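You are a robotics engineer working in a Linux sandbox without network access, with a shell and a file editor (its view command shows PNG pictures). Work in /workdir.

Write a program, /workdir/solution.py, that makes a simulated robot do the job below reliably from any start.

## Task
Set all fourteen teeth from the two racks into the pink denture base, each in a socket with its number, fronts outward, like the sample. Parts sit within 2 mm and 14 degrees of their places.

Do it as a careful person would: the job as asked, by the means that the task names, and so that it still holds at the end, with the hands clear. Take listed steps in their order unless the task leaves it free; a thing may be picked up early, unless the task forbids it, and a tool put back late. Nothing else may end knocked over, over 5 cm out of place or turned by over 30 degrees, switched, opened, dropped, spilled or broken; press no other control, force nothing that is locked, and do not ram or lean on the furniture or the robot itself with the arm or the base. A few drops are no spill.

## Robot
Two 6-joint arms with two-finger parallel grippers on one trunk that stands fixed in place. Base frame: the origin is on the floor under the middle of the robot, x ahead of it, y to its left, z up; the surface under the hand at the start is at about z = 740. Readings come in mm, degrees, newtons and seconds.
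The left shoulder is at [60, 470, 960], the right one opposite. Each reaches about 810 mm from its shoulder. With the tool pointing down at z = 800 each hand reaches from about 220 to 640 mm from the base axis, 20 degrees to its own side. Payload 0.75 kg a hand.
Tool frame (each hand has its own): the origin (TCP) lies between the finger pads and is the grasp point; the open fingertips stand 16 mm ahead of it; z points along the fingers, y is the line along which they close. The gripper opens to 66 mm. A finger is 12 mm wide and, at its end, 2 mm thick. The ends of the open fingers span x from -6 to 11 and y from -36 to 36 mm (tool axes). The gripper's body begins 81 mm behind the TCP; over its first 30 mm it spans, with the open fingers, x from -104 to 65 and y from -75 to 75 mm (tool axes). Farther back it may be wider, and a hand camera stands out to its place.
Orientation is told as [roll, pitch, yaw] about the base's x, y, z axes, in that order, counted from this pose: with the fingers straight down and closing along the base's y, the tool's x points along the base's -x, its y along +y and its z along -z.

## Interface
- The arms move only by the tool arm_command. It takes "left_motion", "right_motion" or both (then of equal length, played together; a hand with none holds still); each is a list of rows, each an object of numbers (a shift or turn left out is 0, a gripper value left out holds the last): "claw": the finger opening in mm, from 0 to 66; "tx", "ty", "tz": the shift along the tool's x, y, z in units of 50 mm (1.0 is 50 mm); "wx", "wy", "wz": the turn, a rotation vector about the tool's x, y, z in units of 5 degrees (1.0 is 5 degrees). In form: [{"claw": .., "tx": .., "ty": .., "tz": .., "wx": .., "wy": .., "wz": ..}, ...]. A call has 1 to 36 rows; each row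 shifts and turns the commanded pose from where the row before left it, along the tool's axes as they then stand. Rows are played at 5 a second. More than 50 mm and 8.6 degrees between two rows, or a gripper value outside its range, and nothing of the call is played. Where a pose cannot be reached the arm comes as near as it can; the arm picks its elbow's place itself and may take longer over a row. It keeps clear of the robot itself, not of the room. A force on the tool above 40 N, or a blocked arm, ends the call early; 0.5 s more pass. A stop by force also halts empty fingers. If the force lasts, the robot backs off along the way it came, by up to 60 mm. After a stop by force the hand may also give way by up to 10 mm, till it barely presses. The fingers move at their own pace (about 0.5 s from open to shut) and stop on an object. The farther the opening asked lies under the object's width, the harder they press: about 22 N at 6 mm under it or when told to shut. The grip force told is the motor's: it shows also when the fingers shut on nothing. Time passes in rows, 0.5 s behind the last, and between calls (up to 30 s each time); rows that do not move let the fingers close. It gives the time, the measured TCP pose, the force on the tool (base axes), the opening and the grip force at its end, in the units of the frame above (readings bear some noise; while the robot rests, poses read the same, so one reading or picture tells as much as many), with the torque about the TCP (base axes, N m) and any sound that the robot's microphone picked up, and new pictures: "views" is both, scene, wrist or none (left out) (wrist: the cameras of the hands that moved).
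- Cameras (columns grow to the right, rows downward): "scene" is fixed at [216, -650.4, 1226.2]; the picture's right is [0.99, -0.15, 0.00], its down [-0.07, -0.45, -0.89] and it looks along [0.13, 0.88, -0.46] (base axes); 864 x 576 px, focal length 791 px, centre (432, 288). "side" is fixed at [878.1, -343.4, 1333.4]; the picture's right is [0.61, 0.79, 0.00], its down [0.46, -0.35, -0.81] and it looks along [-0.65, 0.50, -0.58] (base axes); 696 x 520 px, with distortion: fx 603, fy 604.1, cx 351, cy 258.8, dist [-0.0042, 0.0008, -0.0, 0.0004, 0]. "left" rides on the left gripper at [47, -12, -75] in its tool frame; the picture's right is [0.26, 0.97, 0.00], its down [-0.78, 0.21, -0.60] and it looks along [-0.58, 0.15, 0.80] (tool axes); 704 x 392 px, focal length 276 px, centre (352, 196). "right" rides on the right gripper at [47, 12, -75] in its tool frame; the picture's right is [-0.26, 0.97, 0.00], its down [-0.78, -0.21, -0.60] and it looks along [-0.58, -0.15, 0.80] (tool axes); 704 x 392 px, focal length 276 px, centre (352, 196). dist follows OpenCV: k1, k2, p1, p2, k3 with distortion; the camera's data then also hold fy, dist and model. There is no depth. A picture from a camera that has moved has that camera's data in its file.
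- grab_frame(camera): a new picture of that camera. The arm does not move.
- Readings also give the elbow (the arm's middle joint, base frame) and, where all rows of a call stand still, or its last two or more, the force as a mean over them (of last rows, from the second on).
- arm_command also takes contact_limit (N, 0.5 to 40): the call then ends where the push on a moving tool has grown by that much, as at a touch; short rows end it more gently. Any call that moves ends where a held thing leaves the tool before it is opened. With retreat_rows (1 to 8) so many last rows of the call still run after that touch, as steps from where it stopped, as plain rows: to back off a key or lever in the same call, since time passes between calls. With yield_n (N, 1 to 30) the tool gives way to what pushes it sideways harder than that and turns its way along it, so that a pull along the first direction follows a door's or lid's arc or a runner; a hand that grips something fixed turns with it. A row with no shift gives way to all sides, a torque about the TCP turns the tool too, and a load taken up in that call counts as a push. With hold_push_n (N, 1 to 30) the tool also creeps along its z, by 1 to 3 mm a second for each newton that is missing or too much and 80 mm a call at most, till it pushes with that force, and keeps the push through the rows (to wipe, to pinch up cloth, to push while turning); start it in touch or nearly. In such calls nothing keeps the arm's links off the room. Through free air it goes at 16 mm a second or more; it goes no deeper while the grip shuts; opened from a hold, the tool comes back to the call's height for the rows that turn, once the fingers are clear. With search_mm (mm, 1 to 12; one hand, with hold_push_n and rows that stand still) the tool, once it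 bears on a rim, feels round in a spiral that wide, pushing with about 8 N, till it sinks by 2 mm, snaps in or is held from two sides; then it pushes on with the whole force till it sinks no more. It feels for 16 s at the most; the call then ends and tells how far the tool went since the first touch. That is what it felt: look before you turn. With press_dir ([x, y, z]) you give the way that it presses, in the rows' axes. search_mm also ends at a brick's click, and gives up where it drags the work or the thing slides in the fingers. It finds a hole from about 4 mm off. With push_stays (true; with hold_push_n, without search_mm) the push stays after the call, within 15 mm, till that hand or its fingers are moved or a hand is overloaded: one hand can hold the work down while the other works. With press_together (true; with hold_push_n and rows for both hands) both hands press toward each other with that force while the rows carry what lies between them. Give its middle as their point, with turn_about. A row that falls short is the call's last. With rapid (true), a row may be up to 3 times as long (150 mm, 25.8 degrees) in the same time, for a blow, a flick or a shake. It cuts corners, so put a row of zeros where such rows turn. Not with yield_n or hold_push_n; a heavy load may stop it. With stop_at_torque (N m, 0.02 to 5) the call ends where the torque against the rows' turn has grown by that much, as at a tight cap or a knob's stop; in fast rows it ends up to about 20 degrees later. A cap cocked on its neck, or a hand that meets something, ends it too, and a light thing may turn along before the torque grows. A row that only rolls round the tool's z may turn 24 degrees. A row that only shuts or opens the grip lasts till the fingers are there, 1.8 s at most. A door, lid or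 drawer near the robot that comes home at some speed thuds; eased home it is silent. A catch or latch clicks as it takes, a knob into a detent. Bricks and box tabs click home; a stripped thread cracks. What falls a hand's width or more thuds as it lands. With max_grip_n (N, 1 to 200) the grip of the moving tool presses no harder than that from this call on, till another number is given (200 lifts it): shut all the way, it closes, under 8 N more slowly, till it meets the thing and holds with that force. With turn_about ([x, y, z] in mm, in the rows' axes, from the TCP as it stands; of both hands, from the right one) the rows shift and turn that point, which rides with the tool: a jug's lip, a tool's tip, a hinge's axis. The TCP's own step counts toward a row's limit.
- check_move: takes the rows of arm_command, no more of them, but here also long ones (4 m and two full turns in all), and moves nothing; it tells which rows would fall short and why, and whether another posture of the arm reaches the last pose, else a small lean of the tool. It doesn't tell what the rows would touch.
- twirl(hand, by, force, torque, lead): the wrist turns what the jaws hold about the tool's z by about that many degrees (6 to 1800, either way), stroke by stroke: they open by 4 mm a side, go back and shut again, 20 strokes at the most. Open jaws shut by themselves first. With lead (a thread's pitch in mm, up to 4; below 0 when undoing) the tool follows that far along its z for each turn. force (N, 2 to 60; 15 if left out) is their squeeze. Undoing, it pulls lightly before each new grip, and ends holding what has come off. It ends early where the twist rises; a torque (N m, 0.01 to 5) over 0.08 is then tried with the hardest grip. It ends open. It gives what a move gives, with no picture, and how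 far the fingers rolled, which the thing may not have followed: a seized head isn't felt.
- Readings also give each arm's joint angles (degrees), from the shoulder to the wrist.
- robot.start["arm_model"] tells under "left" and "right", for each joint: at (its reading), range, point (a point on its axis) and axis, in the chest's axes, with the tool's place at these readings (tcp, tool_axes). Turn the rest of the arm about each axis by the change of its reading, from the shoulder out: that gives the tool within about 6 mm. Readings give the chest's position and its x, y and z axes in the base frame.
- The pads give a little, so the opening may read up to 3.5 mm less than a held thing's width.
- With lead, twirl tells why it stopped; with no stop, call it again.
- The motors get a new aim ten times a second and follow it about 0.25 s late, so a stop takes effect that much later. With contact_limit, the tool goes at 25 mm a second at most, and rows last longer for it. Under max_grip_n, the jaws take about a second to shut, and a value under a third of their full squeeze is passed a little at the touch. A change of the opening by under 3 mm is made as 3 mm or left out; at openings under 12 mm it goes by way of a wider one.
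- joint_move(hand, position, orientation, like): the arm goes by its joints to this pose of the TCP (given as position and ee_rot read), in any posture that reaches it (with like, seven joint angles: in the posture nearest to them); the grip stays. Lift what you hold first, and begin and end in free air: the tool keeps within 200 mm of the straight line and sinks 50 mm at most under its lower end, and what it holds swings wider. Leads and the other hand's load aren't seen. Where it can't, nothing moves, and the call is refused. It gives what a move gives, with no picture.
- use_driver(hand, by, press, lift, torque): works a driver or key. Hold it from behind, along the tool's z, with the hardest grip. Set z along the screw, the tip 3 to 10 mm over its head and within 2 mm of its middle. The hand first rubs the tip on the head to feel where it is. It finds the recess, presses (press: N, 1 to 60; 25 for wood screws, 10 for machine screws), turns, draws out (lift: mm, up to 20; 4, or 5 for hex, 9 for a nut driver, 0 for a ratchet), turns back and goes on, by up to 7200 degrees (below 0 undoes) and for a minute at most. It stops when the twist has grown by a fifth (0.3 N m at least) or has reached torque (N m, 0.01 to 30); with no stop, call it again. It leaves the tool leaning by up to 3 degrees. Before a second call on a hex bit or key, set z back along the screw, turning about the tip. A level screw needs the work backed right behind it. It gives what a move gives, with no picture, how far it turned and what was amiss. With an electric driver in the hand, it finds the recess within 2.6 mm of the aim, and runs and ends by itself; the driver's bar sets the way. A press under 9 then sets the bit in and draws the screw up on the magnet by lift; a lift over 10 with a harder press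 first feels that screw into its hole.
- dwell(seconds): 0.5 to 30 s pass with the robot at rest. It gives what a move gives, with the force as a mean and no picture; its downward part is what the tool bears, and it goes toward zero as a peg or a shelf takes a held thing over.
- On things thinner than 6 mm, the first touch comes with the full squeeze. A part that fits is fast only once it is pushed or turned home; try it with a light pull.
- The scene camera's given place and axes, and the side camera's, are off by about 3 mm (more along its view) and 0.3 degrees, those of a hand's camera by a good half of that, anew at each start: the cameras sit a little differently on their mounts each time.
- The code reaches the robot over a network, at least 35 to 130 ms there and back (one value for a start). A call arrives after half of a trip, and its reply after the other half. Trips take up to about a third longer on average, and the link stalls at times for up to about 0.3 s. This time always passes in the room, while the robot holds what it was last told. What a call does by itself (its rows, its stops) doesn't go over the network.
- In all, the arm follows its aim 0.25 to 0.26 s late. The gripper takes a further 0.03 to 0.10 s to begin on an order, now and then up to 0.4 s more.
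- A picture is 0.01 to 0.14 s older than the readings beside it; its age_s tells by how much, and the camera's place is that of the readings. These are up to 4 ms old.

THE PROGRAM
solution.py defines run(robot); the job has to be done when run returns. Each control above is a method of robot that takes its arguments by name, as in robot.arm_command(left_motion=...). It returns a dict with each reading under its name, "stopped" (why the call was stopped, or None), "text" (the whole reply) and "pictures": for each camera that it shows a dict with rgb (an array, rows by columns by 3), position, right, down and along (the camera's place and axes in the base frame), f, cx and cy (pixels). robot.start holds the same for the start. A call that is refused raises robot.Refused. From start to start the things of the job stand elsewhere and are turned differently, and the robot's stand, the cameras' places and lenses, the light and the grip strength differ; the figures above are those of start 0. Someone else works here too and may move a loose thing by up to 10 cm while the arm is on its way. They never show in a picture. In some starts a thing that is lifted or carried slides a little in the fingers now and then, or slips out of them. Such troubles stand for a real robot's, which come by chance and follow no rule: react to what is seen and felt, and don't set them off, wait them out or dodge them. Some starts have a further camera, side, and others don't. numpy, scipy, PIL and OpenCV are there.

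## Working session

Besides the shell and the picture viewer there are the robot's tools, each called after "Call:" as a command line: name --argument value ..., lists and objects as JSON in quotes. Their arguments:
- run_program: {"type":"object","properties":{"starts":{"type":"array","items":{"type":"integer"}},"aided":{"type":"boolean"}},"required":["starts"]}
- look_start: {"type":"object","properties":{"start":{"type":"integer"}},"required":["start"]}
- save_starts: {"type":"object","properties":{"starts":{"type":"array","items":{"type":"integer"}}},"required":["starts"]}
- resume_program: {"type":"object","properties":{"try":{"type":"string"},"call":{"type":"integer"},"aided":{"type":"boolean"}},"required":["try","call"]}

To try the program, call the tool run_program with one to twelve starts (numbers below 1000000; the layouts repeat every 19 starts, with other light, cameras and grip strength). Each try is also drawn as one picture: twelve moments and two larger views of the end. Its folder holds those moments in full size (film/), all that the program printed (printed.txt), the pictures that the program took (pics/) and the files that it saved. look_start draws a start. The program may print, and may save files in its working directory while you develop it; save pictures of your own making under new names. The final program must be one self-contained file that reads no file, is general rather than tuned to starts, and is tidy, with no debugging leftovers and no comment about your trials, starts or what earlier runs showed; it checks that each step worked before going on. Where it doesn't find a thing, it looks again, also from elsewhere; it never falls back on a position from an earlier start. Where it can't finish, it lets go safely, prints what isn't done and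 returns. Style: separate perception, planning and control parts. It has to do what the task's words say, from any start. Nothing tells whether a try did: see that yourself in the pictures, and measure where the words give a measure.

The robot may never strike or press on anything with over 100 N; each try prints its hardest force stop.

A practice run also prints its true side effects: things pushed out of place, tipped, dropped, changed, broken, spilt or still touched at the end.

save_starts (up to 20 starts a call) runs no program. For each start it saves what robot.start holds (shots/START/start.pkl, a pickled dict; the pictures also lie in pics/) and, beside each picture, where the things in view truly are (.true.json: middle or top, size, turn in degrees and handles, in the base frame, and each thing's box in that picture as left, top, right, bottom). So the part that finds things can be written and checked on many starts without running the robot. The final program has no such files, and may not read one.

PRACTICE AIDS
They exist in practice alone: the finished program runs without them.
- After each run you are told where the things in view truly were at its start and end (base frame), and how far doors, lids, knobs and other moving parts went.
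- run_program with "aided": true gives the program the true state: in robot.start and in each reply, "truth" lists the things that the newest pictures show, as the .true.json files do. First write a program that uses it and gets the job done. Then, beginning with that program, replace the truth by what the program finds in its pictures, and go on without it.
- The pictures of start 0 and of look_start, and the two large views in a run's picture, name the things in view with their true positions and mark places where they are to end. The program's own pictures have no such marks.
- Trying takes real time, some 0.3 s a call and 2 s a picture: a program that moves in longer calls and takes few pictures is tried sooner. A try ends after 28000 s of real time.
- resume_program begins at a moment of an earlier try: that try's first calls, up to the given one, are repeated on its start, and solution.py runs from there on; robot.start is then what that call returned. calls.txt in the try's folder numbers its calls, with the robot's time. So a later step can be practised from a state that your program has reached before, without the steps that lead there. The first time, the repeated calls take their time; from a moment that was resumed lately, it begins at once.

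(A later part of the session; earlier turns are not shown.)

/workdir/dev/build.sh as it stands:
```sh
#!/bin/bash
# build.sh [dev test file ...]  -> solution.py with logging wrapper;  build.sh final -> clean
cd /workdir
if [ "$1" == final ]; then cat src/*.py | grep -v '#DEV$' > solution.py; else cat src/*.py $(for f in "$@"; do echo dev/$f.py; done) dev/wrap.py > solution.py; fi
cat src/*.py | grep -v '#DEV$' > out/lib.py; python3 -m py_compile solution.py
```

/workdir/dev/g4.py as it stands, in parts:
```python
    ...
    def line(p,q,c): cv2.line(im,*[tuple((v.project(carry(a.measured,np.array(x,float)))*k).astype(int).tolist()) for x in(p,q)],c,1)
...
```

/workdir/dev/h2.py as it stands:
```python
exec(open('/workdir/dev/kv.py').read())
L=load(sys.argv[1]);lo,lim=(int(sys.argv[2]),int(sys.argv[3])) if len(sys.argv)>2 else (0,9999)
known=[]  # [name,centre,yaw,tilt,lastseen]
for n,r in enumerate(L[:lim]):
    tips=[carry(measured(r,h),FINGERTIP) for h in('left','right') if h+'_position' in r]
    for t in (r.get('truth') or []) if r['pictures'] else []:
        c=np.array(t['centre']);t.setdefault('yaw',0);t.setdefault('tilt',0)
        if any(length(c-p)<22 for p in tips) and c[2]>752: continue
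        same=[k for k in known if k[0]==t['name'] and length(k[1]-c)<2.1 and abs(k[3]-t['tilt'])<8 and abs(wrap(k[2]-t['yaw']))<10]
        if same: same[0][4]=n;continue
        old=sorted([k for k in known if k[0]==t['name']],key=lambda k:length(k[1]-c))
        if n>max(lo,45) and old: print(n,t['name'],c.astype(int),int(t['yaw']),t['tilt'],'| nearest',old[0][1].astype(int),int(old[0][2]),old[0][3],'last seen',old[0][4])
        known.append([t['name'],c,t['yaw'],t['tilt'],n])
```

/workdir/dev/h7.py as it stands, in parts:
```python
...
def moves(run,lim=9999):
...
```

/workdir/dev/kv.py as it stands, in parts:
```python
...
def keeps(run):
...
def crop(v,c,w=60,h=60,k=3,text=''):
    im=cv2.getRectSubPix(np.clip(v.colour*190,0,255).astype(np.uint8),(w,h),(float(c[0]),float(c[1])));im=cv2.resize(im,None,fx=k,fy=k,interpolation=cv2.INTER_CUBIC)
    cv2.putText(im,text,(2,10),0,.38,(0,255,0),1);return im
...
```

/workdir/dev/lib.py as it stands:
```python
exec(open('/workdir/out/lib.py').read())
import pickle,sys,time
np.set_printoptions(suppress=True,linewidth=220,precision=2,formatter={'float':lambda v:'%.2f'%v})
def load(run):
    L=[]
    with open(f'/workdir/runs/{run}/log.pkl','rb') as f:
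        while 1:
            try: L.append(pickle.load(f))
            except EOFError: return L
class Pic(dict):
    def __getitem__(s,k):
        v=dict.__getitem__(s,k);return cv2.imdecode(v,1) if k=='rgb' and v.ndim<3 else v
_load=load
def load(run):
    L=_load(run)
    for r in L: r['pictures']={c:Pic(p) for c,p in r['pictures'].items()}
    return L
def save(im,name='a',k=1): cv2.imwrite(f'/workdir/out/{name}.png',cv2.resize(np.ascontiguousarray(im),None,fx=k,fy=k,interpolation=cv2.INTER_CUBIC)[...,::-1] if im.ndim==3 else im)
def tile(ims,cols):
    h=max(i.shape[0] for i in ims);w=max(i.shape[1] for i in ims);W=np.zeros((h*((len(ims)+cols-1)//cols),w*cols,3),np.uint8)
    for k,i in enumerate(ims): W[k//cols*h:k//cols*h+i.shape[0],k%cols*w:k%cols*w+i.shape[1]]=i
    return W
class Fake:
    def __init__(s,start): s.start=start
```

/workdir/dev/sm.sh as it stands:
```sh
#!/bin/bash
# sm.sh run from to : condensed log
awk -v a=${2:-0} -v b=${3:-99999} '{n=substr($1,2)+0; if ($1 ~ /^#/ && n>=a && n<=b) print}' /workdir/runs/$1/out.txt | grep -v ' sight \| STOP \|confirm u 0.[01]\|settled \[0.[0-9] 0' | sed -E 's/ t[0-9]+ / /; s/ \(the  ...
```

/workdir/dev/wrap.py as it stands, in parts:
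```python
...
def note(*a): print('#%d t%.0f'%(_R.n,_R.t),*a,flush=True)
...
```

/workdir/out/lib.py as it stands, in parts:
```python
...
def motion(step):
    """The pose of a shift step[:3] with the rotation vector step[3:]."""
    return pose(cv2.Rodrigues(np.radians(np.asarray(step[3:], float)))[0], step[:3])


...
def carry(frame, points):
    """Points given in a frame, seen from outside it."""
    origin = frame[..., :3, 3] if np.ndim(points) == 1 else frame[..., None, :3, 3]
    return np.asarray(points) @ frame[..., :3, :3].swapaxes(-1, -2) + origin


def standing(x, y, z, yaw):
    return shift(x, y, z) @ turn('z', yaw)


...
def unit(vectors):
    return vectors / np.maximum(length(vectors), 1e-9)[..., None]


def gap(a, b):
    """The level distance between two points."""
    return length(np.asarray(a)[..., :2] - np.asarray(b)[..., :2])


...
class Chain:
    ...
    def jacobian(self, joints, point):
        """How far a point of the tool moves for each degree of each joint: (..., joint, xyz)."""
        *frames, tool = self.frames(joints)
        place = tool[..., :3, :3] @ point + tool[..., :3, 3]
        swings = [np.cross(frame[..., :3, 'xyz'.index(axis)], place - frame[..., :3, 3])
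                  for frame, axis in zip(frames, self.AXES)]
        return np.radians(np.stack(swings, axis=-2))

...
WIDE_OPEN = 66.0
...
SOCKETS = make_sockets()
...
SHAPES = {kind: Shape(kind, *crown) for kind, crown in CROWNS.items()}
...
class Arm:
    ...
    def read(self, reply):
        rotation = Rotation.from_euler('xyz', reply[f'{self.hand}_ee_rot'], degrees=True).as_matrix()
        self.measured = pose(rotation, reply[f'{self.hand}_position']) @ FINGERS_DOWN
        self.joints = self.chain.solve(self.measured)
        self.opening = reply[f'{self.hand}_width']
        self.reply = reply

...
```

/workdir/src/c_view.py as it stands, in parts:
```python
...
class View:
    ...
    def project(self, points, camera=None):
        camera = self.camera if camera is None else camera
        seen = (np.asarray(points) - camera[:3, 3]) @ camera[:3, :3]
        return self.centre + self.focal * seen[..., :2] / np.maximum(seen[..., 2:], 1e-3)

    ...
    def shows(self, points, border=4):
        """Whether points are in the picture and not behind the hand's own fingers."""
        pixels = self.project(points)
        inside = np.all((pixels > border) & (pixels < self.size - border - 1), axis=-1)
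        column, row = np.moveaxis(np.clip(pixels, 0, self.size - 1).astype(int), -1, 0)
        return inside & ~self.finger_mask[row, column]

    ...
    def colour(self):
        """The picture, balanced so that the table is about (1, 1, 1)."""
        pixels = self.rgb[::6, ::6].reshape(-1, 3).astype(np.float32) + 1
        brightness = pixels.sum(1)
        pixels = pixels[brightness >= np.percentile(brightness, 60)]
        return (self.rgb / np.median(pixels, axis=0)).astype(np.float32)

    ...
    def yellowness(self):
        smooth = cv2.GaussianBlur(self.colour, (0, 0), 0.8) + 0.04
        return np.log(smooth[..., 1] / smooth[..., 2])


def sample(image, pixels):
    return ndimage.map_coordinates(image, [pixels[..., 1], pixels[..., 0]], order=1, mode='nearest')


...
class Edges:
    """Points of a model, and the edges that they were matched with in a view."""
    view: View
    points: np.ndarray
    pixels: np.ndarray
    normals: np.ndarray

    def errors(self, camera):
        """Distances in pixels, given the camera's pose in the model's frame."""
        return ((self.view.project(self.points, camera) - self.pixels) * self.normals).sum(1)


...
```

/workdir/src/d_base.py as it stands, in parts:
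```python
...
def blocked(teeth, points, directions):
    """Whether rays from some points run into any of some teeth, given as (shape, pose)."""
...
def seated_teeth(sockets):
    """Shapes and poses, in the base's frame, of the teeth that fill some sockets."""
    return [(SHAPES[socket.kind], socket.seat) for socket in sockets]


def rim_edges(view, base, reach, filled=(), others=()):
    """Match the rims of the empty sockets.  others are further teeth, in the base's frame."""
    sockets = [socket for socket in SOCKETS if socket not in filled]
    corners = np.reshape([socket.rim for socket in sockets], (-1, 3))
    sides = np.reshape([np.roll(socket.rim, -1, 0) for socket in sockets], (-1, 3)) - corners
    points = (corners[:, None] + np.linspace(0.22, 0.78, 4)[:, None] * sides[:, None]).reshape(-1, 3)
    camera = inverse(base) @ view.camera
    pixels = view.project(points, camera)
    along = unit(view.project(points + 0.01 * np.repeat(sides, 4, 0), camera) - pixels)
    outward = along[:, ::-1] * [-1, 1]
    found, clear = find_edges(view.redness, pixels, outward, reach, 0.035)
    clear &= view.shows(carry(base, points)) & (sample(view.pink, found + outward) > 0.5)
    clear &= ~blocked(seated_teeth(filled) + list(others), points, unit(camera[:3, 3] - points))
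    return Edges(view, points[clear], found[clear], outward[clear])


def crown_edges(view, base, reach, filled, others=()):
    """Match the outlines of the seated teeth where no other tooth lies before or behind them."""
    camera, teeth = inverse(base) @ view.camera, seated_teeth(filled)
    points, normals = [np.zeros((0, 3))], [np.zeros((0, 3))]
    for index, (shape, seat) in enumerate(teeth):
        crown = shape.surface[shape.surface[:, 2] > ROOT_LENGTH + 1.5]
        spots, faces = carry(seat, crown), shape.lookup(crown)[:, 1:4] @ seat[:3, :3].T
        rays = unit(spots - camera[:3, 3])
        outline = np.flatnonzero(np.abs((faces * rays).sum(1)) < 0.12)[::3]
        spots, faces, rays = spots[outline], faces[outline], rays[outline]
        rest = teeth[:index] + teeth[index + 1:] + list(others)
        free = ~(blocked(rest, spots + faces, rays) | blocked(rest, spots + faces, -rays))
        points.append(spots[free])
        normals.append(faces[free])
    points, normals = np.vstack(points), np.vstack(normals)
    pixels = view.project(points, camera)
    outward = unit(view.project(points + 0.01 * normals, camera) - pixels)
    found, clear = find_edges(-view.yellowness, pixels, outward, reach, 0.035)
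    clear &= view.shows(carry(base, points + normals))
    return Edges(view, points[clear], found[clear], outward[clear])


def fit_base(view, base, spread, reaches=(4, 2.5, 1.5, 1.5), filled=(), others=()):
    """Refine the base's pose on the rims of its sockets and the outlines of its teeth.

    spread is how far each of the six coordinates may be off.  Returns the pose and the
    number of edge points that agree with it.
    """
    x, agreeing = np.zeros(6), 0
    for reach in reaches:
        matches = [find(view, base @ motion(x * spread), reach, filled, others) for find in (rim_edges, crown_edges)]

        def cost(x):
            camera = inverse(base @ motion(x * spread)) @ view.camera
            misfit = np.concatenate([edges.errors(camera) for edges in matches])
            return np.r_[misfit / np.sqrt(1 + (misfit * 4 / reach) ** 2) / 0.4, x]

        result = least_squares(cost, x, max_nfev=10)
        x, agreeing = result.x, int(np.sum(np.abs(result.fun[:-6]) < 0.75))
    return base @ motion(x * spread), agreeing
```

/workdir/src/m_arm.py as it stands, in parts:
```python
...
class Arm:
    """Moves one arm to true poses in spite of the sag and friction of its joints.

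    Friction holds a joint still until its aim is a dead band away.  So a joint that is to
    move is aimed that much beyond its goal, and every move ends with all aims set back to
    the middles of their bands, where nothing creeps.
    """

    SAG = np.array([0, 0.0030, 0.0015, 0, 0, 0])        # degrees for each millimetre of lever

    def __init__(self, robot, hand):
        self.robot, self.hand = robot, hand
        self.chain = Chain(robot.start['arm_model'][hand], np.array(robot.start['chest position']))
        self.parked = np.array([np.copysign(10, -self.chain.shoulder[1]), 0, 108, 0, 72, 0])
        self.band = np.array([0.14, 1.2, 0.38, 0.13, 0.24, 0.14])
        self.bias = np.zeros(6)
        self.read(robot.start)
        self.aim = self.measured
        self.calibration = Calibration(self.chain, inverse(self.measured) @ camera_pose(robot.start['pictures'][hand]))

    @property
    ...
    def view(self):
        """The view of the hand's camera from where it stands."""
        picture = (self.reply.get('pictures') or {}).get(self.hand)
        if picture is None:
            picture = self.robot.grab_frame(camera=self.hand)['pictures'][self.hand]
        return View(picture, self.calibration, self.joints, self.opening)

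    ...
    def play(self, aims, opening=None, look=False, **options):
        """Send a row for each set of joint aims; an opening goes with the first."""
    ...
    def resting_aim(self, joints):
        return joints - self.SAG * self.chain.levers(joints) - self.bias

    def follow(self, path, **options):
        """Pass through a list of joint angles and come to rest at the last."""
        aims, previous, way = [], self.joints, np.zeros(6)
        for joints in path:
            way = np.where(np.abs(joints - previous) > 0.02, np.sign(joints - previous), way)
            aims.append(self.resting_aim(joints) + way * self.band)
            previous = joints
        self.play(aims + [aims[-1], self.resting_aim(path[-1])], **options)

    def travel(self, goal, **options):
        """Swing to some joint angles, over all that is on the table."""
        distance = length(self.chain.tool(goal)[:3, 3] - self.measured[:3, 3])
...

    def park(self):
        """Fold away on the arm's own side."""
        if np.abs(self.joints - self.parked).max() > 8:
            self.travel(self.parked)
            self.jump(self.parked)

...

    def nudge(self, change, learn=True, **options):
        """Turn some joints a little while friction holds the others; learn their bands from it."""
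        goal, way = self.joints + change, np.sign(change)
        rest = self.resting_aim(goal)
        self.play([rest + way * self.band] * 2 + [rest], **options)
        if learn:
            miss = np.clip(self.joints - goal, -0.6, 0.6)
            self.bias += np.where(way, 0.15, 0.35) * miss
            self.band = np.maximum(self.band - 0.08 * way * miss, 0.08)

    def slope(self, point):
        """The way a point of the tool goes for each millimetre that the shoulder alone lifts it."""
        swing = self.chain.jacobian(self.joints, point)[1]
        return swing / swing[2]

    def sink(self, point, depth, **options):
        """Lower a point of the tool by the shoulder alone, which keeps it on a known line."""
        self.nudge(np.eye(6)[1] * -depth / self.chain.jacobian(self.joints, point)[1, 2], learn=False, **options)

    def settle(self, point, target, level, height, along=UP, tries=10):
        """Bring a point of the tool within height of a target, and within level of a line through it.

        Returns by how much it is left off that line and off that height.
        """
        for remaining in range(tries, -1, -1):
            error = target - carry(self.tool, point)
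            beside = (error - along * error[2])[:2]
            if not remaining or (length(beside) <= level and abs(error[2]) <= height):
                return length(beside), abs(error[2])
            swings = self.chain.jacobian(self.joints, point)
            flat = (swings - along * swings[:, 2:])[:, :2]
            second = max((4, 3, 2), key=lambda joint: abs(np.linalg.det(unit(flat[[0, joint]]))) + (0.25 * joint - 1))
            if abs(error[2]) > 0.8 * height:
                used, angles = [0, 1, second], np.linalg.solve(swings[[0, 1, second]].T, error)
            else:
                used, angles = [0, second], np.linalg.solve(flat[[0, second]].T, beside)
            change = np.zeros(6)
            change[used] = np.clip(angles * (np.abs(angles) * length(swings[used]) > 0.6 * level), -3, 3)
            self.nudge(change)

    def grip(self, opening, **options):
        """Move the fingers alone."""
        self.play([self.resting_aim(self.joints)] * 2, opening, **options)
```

View /workdir/out/a.png

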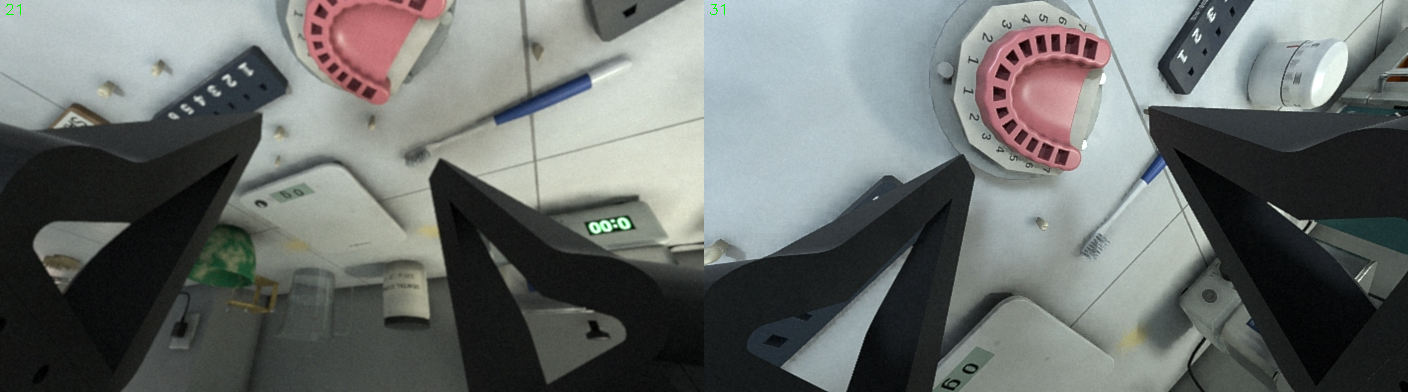

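```bash
cd /workdir; python3 dev/h2.py 012_start12 0 2400 | grep 'pink'; python3 dev/h2.py 012_start14 0 2400 | grep -v ' 80[5-9]\]\| 81[0-9]\]'; dev/sm.sh 012_start14 529 700 | grep -v 'examined.*u 0.[3-9]\|hover' | cut -c1-135 | head -40
```

```text
1013 pink denture base [485  62 783] -49 19 | nearest [511  15 772] -53 0 last seen 1012
1015 pink denture base [491  51 772] -50 0 | nearest [485  62 783] -49 19 last seen 1013
103 premolar [ 373 -155  748] 29 0 | nearest [ 415 -116  748] 87 0 last seen 97
365 lateral incisor [391 131 748] 33 0 | nearest [347  91 748] 83 0 last seen 356
386 lateral incisor [390 133 748] -5 0 | nearest [391 131 748] 33 0 last seen 377
594 curing time dial [770 368 825] 0 0 | nearest [762 353 825] 0 0 last seen 169
628 plaster mixing bowl [ 669 -376  781] -90 1 | nearest [ 670 -375  783] -90 0 last seen 627
667 molar [ 203 -314    4] -111 81 | nearest [ 379 -210  748] 14 0 last seen 654
#529 seat 5 right u 0.31 [-0.2 0.6 0.6 3.3 -1.4 -3.1] | molar d[-3.1 -1.1 1.9] yaw -2 tilt 97
#529 ----- premolar [364.5 -153.2 747.7] for 4 left right lean 8 skew 0  w 8.2
#541 in hand u 0.05 [0.2 -0.1 0.2 -0.3 -0.1 2.0] tip [0.1 0.1 0.2] w 6.8 tilt 1 | premola d[8.7 -1.7 0.1] yaw 29 tilt 0
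#542 in hand u 0.04 [-0.0 0.0 0.2 0.4 0.1 0.1] tip [-0.0 -0.1 0.2] w 6.8 tilt 3 | premola d[7.8 -1.5 -1.0] yaw 75 tilt 3
#554 sunk [0.3 0.1] [0.1 0.7 3.1] -> [-0.8 -1.1 -2.4] room 2.8 6.8
#556 released [-0.6 -0.9 -2.4]
#559 seat 4 left u 0.19 [-0.5 0.1 -0.2 0.6 7.3 2.2] | premola d[2.7 -5.6 -0.1] yaw 27 tilt 0
#559 ----- molar [528.2 256.3 747.8] for 7 left left lean 8 skew 0  w 9.0
#567 in hand u 0.07 [-0.2 0.3 0.8 -1.0 -1.5 0.6] tip [-0.6 0.5 0.8] w 7.2 tilt 1 | molar d[9.2 -4.3 0.1] yaw 10 tilt 0
#568 in hand u 0.07 [-1.1 0.4 1.6 1.1 4.4 -1.0] tip [-0.0 0.2 1.5] w 7.2 tilt 8 | molar d[7.5 -1.9 1.9] yaw -161 tilt 5
#575 sunk [0.1 0.6] [0.2 -0.4 2.6] -> [-0.1 1.2 -2.9] room 12.3 7.2
#577 released [-0.2 1.4 -2.7]
#580 seat 7 left u 0.71 [-0.0 1.3 -1.2 18.9 -0.0 5.4] | molar d[6.2 -5.6 3.9] yaw -149 tilt 83
#580 TROUBLE the tooth does not sit right in socket 7 left
#586 seat 3 left u 0.14 [-0.3 0.4 0.1 2.1 2.4 -2.6] | premola d[2.9 -7.5 -0.1] yaw 35 tilt 0
#586 seat 5 left u 0.31 [0.2 0.6 0.2 4.0 -1.4 0.8] | premola d[9.0 -1.8 -0.1] yaw 27 tilt 0
#586 seat 1 right u 0.23 [0.0 0.4 0.1 2.3 -0.1 1.0] | lateral d[5.1 4.2 -0.1] yaw 131 tilt 0
#586 seat 1 left u 0.16 [-0.1 0.3 0.6 -0.1 0.2 0.3] | central d[6.8 5.9 0.9] yaw 110 tilt 0
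#586 seat 2 left u 0.18 [-0.0 0.6 0.2 2.5 -0.4 2.3] | lateral d[8.7 -2.6 -0.1] yaw 66 tilt 0
#586 seat 2 right u 0.24 [-0.1 0.7 0.1 4.0 0.8 0.1] | canine d[3.0 2.5 0.9] yaw 150 tilt 0
#586 seat 3 right u 0.20 [0.1 0.4 0.1 0.9 0.5 -1.4] | premola d[1.8 0.8 -0.1] yaw -18 tilt 0
#586 seat 4 right u 0.24 [-0.5 0.4 0.9 1.4 4.9 7.7] | premola d[1.7 -1.2 -0.1] yaw -11 tilt 0
#586 seat 5 right u 0.31 [1.1 0.6 0.7 5.6 -7.5 -4.8] | molar d[-3.1 -1.1 1.9] yaw -2 tilt 97
#586 seat 4 left u 0.21 [-0.0 0.4 0.2 2.5 -0.2 2.3] | premola d[2.7 -5.6 -0.1] yaw 27 tilt 0
#594 TROUBLE the left arm stopped:  15 (left hand):  40 N
#600 seat 3 left u 0.16 [-0.4 0.5 0.1 2.6 3.2 0.4] | premola d[2.9 -7.5 -0.1] yaw 35 tilt 0
#600 seat 5 left u 0.24 [-0.1 0.3 0.1 1.6 0.4 2.7] | premola d[9.0 -1.8 -0.1] yaw 27 tilt 0
#600 seat 1 right u 0.23 [-0.1 0.7 0.4 5.0 1.1 0.1] | lateral d[5.1 4.2 -0.1] yaw 131 tilt 0
#600 seat 1 left u 0.17 [-0.0 0.5 0.2 2.3 0.6 1.3] | central d[6.8 5.9 0.9] yaw 110 tilt 0
#600 seat 2 left u 0.16 [-0.2 0.4 -0.2 2.6 1.8 2.8] | lateral d[8.7 -2.6 -0.1] yaw 66 tilt 0
#600 seat 2 right u 0.26 [-0.1 0.5 -0.5 4.8 -0.5 2.5] | canine d[3.0 2.5 0.9] yaw 150 tilt 0
#600 seat 3 right u 0.22 [-0.1 0.4 -0.5 3.2 1.4 -4.0] | premola d[1.8 0.8 -0.1] yaw -18 tilt 0
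#600 seat 4 right u 0.25 [-0.5 0.4 0.1 4.5 4.0 0.4] | premola d[1.7 -1.2 -0.1] yaw -11 tilt 0
#600 seat 5 right u 0.25 [-0.5 0.1 0.5 2.6 3.3 1.2] | molar d[-3.1 -1.1 1.9] yaw -2 tilt 97
#600 seat 4 left u 0.21 [-0.2 0.7 0.2 5.5 0.9 4.7] | premola d[2.7 -5.6 -0.1] yaw 27 tilt 0
#640 ----- molar [517.3 174.8 747.7] for 7 left left lean 8 skew 0  w 9.0
#651 in hand u 0.08 [-0.3 0.2 0.8 -0.5 -0.9 0.6] tip [-0.4 0.3 0.8] w 7.2 tilt 1 | molar d[8.8 -3.7 0.8] yaw -4 tilt 1
#652 in hand u 0.08 [-0.5 0.3 0.7 1.1 3.0 -1.7] tip [0.2 -0.0 0.6] w 7.2 tilt 7 | molar d[7.7 -2.0 0.8] yaw -162 tilt 5
#666 sunk [0.3 0.2] [0.1 -0.6 3.0] -> [-0.4 0.7 -2.5] room 11.4 7.2
#668 released [-0.4 0.8 -2.1]
```

```bash
cd /workdir; cat > dev/h10.py <<'EOF'
src=open('/workdir/dev/h7.py').read().split("if __name__")[0];exec(src)
for run,lim in (('012_start14',700),('012_start0',360),('012_start12',400),('012_start9',83),('010_start0',999)):
    M=moves(run,lim)
    for h in('left','right'):
        s=''
        for J in (0,3,4,5):
            E=[]
            for way in (1,-1):
                R=[m['j'][J]-m['A'][-2][J] for m in M if m['h']==h and np.sign(m['A'][-2][J]-m['A'][-1][J])==way and abs(m['A'][-2][J]-m['A'][-1][J])>.05 and (m['j'][J]-m['j0'][J])*way>0.05 and not m['rapid']]
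                E.append(np.median(R) if len(R)>4 else np.nan)
            s+=' | J%d band %.2f bias %.2f'%(J,(E[1]-E[0])/2,(E[1]+E[0])/2)
        print(run[2:],h[0],s)
import pickle
lay=pickle.load(open('/workdir/out/lay.pkl','rb'))
names={}
for i in range(19):
    T=[np.array(t['centre']) for t in lay[i] if t['name'] in SHAPES]
    for t in lay[i]:
        if t['name'] not in SHAPES and t.get('foot_top_z',[0,0])[1]>770: names.setdefault(t['name'],[]).append((min(gap(np.array(T),t['centre'])),*t['centre'][:2],*t['size'],t['foot_top_z'][1]))
for k,v in names.items(): v=np.array(v);print(k,len(v),v.min(0).round(),v.max(0).round())
EOF
python3 dev/h10.py
```

```text
2_start14 l  | J0 band 0.17 bias -0.00 | J3 band 0.13 bias 0.07 | J4 band 0.17 bias 0.03 | J5 band 0.20 bias 0.02
2_start14 r  | J0 band 0.17 bias 0.02 | J3 band 0.10 bias -0.01 | J4 band 0.26 bias -0.03 | J5 band 0.11 bias -0.08
2_start0 l  | J0 band 0.15 bias -0.01 | J3 band 0.16 bias -0.02 | J4 band 0.22 bias 0.05 | J5 band 0.29 bias 0.08
2_start0 r  | J0 band nan bias nan | J3 band nan bias nan | J4 band 0.16 bias 0.03 | J5 band nan bias nan
2_start12 l  | J0 band 0.15 bias 0.00 | J3 band nan bias nan | J4 band 0.25 bias 0.01 | J5 band nan bias nan
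2_start12 r  | J0 band nan bias nan | J3 band nan bias nan | J4 band 0.18 bias -0.08 | J5 band nan bias nan
2_start9 l  | J0 band nan bias nan | J3 band nan bias nan | J4 band nan bias nan | J5 band nan bias nan
2_start9 r  | J0 band nan bias nan | J3 band nan bias nan | J4 band nan bias nan | J5 band nan bias nan
0_start0 l  | J0 band 0.15 bias 0.02 | J3 band 0.06 bias -0.02 | J4 band 0.20 bias 0.16 | J5 band 0.11 bias 0.05
0_start0 r  | J0 band 0.12 bias 0.00 | J3 band 0.07 bias -0.01 | J4 band 0.16 bias 0.07 | J5 band 0.16 bias 0.02
pink denture base 19 [80.00 323.00 -2.00 100.00 100.00 64.00 804.00] [119.00 548.00 349.00 100.00 100.00 64.00 804.00]
sample denture 2 [78.00 458.00 -325.00 100.00 112.00 41.00 781.00] [90.00 508.00 -275.00 100.00 112.00 41.00 781.00]
```

```bash
cd /workdir; cp -r src old/src_012; python3 - <<'EOF'
import re
p='src/c_view.py';s=open(p).read()
s=s.replace("""        brightness = pixels.sum(1)
        pixels = pixels[brightness >= np.percentile(brightness, 60)]
""","""        brightness = pixels.sum(1) * (pixels[:, 0] < 1.22 * pixels[:, 1])
        pixels = pixels[brightness >= np.percentile(brightness, 75)]
""")
open(p,'w').write(s)
EOF
dev/build.sh; cat > dev/h11.py <<'EOF'
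exec(open('/workdir/dev/kv.py').read())
ims=[]
for run,ns in (('012_start14',(155,529,580,695)),('012_start0',(381,432,942)),('012_start12',(257,404))):
  L,K,ch=keeps(run)
  for k in K:
    if k['tag']=='inspect' and k['n'] in ns:
      for v,b in list(zip(k['v'],k['bases']))[:2]:
        v=v();c=v.project(b[:3,3]);c[1]=max(c[1],75)
        a=crop(v,c,180,150,1,'%d'%v.n);y=cv2.getRectSubPix(np.clip(v.yellowness*600+60,0,255).astype(np.uint8),(180,150),(float(c[0]),float(c[1])))
        ims.append(np.hstack([a,np.dstack([y]*3)]))
save(tile(ims,4))
EOF
python3 dev/h11.py && echo ok
```

```text
ok
```

View /workdir/out/a.png

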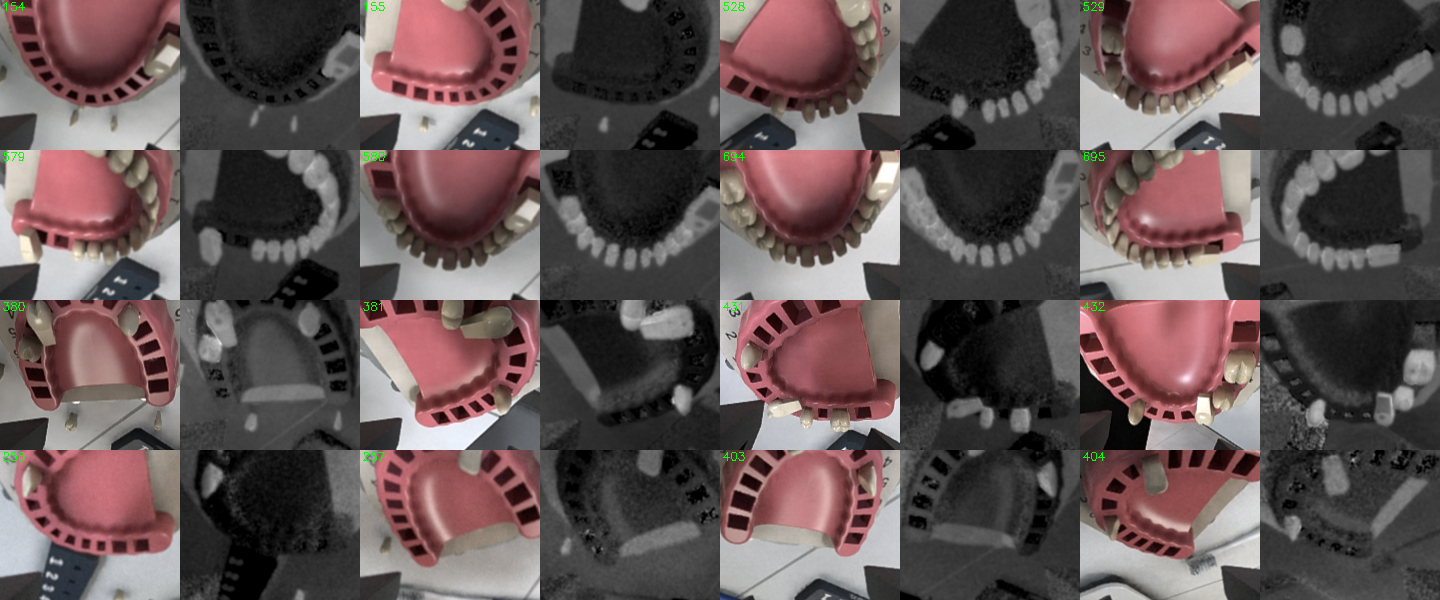

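```bash
cd /workdir; python3 - <<'EOF'
def sub(p,a,b,n=1):
    s=open(p).read();assert s.count(a)>=1,(p,a);open(p,'w').write(s.replace(a,b) if n==0 else s.replace(a,b,n))
# ---------------- arm
p='src/m_arm.py'
sub(p,"""    SAG = np.array([0, 0.0030, 0.0015, 0, 0, 0])        # degrees for each millimetre of lever
""","""    SAG = np.array([0, 0.0030, 0.0015, 0, 0, 0])        # degrees for each millimetre of lever
    BAND = np.array([0.15, 1.33, 0.38, 0.14, 0.20, 0.16])
    BIAS = np.array([0, -0.1, -0.05, 0, 0.03, 0])
    LEEWAY = np.array([0.06, 0.22, 0.15, 0.1, 0.12, 0.1])       # by how much bands and biases may be relearnt
""")
sub(p,"""        self.band = np.array([0.14, 1.2, 0.38, 0.13, 0.24, 0.14])
        self.bias = np.zeros(6)
""","""        self.band, self.bias = self.BAND, self.BIAS
        self.holding = False
""")
sub(p,"""    def follow(self, path, **options):
        \"\"\"Pass through a list of joint angles and come to rest at the last.\"\"\"""","""    def learn(self, goal, way):
        \"\"\"Correct the bands and biases by how the joints, going some way, have missed a goal.\"\"\"
        miss = np.clip(self.joints - goal, -0.4, 0.4)
        self.bias = self.BIAS + np.clip(self.bias - self.BIAS + np.where(way, 0.12, 0.3) * miss, -self.LEEWAY, self.LEEWAY)
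        self.band = self.BAND + np.clip(self.band - self.BAND - 0.08 * way * miss, -self.LEEWAY, self.LEEWAY)

    def follow(self, path, **options):
        \"\"\"Pass through a list of joint angles and come to rest at the last.\"\"\"""")
sub(p,"""        self.play(aims + [aims[-1], self.resting_aim(path[-1])], **options)
""","""        self.play(aims + [aims[-1], self.resting_aim(path[-1])], **options)
        if not options.get('rapid'):
            self.learn(path[-1], way)
""")
sub(p,"""    def park(self):""","""    def look_from(self, joints, opening=WIDE_OPEN):
        self.travel(joints, look=True, **({} if self.holding else {'opening': opening}))
        return self.view()

    def park(self):""")
s=open(p).read()
a=s.index("    def nudge(");b=s.index("    def slope(")
s=s[:a]+'''    def nudge(self, change):
        """Turn some joints a little while friction holds the others."""
        goal, way = self.joints + change, np.sign(change)
        rest = self.resting_aim(goal)
        self.play([rest + way * self.band] * 2 + [rest])
        self.learn(goal, way)

'''+s[b:]
a=s.index("    def sink(");b=s.index("    def settle(")
s=s[:a]+'''    def sink(self, point, level, press=5.0):
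        """Lower a point of the tool to a level by the shoulder alone, which keeps it on a known line.

        It stops short where it bears on something, with its aim press millimetres further down.
        """
        shoulder, rate = np.eye(6)[1], -self.chain.jacobian(self.joints, point)[1, 2]
        aim, asked = self.resting_aim(self.joints) + shoulder * self.band, carry(self.tool, point)[2]
        for most in (np.inf, 3, 3, 3):
            height = carry(self.tool, point)[2]
            note('  sink', '%.1f %.1f' % (height - level, asked - level))  #DEV
            if height < level + 0.7 or height - asked > press:
                break
            step = np.clip(height - level, 1.2, most)
            aim, asked = aim + shoulder * step / rate, asked - step
            self.play([aim] * 2)

'''+s[b:]
a=s.index("    def grip(")
s=s[:a]+'''    def grip(self, opening):
        """Move the fingers alone."""
        self.play([self.resting_aim(self.joints)] * 2, opening)
        self.holding = opening == 0


'''
open(p,'w').write(s)
# ---------------- view
p='src/c_view.py'
sub(p,"""    normals: np.ndarray

    def errors""","""    normals: np.ndarray
    sought: int = 0     # how many of the model's points should have been visible

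    def errors""")
sub(p,"""        smooth = cv2.GaussianBlur(self.colour, (0, 0), 0.8) + 0.04
        return np.log(smooth[..., 1] / smooth[..., 2])
""","""        smooth = cv2.GaussianBlur(self.colour, (0, 0), 0.8) + 0.04
        return np.log(smooth[..., 1] / smooth[..., 2])
""")
# ---------------- base
p='src/d_base.py'
sub(p,"""    clear &= view.shows(carry(base, points)) & (sample(view.pink, found + outward) > 0.5)
    clear &= ~blocked(seated_teeth(filled) + list(others), points, unit(camera[:3, 3] - points))
    return Edges(view, points[clear], found[clear], outward[clear])""","""    visible = view.shows(carry(base, points))
    visible &= ~blocked(seated_teeth(filled) + list(others), points, unit(camera[:3, 3] - points))
    clear &= visible & (sample(view.pink, found + outward) > 0.5)
    return Edges(view, points[clear], found[clear], outward[clear], visible.sum())""")
sub(p,"""    clear &= view.shows(carry(base, points + normals))
    return Edges(view, points[clear], found[clear], outward[clear])""","""    visible = view.shows(carry(base, points + normals))
    clear &= visible
    return Edges(view, points[clear], found[clear], outward[clear], visible.sum())""")
sub(p,"""    spread is how far each of the six coordinates may be off.  Returns the pose and the
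    number of edge points that agree with it.
    \"\"\"
    x, agreeing = np.zeros(6), 0""","""    spread is how far each of the six coordinates may be off.  Returns the pose and the
    share of the edge points in view that agree with it, less a little where these are few.
    \"\"\"
    x, agreement = np.zeros(6), 0""")
sub(p,"""        x, agreeing = result.x, int(np.sum(np.abs(result.fun[:-6]) < 0.75))
    return base @ motion(x * spread), agreeing""","""        x, agreement = result.x, np.sum(np.abs(result.fun[:-6]) < 0.75) / (sum(edges.sought for edges in matches) + 30)
    return base @ motion(x * spread), agreement""")
EOF
dev/build.sh; cat > dev/h12.py <<'EOF'
exec(open('/workdir/dev/kv.py').read())
S={s.name:s for s in SOCKETS}
for run,lim in (('012_start14',700),('012_start0',450),('012_start12',410)):
  L,K,ch=keeps(run);out=[];bad=[]
  for k in K:
    if k['tag']=='inspect' and k['n']<lim:
      for v,b in list(zip(k['v'],k['bases']))[:1]:
        v=v();f=[S[n] for n in k['filled']]
        out.append(fit_base(v,b,(1.5,1.5,.7,.1,.1,.5),filled=f)[1])
        bad.append(fit_base(v,b@standing(*np.random.randn(2)*6,0,np.random.randn()*5),(1.5,1.5,.7,.1,.1,.5),filled=f)[1])
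  print(run,np.array(out),'\n   bad',np.array(bad))
EOF
python3 dev/h12.py
```

```text
012_start14 [0.62 0.72 0.74 0.60 0.50 0.50 0.21 0.34 0.42 0.27 0.32 0.38 0.30 0.27 0.37 0.35 0.44 0.23] 
   bad [0.02 0.11 0.03 0.05 0.03 0.02 0.03 0.03 0.05 0.21 0.03 0.02 0.08 0.09 0.11 0.01 0.14 0.04]
012_start0 [0.77 0.68 0.64 0.62 0.60 0.62 0.50 0.50 0.49 0.48] 
   bad [0.03 0.63 0.08 0.03 0.05 0.62 0.05 0.03 0.18 0.03]
012_start12 [0.68 0.57 0.63 0.49] 
   bad [0.03 0.07 0.12 0.02]
```

```bash
cd /workdir; ls; wc -l src/*.py; cat dev/build.sh; cat dev/wrap.py
```

```text
__pycache__
dev
old
out
pics
runs
shots
solution.py
src
start0
   158 src/a_head.py
    89 src/b_parts.py
   117 src/bb_teeth.py
   232 src/c_view.py
   132 src/d_base.py
    61 src/e_spot.py
   291 src/f_fit.py
    38 src/g_table.py
   389 src/k_plan.py
   189 src/m_arm.py
    91 src/n_survey.py
   309 src/p_job.py
  2096 total
#!/bin/bash
# build.sh [dev test file ...]  -> solution.py with logging wrapper;  build.sh final -> clean
cd /workdir
if [ "$1" == final ]; then cat src/*.py | grep -v '#DEV$' > solution.py; else cat src/*.py $(for f in "$@"; do echo dev/$f.py; done) dev/wrap.py > solution.py; fi
cat src/*.py | grep -v '#DEV$' > out/lib.py; python3 -m py_compile solution.py


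# ---- development wrapper
import pickle as _pk, sys as _sys, time as _time, traceback as _tb, resource as _rs
np.set_printoptions(suppress=True,linewidth=220,precision=2,formatter={'float':lambda v:'%.1f'%v})
class _Log:
    def __init__(s,r):
        s.r=r;s.start=r.start;s.Refused=r.Refused;s.f=open('log.pkl','wb');s.k=open('keep.pkl','wb');s.n=0;s.t=0;s.truth=[];s.put('start',{},r.start)
    def put(s,name,kw,rep):
        d={k:v for k,v in rep.items()};d['pictures']={c:dict(p,rgb=cv2.imencode('.png',np.asarray(p['rgb']))[1]) for c,p in (rep.get('pictures') or {}).items()};d['call']=name;d['kw']=kw
        for p in (rep.get('pictures') or {}).values(): p['n']=s.n
        s.t=rep.get('time',s.t)
        if rep.get('truth'): s.truth=rep['truth']
        _pk.dump(d,s.f);s.f.flush()
        if rep.get('stopped') or 'reach' in rep.get('text','') or 'sound' in rep.get('text',''): print('#%d'%s.n,'STOP',rep.get('stopped'),[l for l in rep['text'].split('\n') if 'reach' in l or 'sound' in l],flush=True)
    def __getattr__(s,name):
        def call(**kw):
            rep=getattr(s.r,name)(**kw);s.n+=1;s.put(name,kw,rep);return rep
        return call
_run=run;_vi=View.__init__
def _init(s,p,*a): _vi(s,p,*a);s.n=p.get('n')
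View.__init__=_init
def note(*a): print('#%d t%.0f'%(_R.n,_R.t),*a,flush=True)
def true_of(p,rel=False):
    T=[t for t in _R.truth if t['name'] in SHAPES]
    if not T: return ''
    t=min(T,key=lambda t:length(t['centre']-p));return '| TRUE %s d%s yaw %.0f tilt %.0f'%(t['name'][:7],np.array(t['centre'])-p,t['yaw'],t['tilt'])
def keep(tag,**kw):
    if 'views' in kw: kw['views']=[dict(n=v.n,hand='left' if v.calibration.chain.shoulder[1]>0 else 'right',joints=v.joints,opening=v.opening,cal=(v.calibration.values,v.calibration.nominal_mount)) for v in kw['views']]
    if kw.get('tooth') is not None: m=kw['tooth'];kw['tooth']=dict(vars(m),shape=m.shape.kind)
    _pk.dump(dict(tag=tag,n=_R.n,truth=_R.truth,**kw),_R.k);_R.k.flush()
def run(robot):
    global _R
    old=_sys.stdout;_sys.stdout=open('out.txt','w');t0=_time.time();c0=_time.process_time();_R=_Log(robot)
    try: _run(_R)
    except Exception: print(_tb.format_exc())
    finally:
        print('wall %.0f cpu %.0f mem %.0f'%(_time.time()-t0,_time.process_time()-c0,_rs.getrusage(0).ru_maxrss/1000));_sys.stdout.close();_sys.stdout=old;print(''.join(open('out.txt').readlines()[-3:])[-300:])
```

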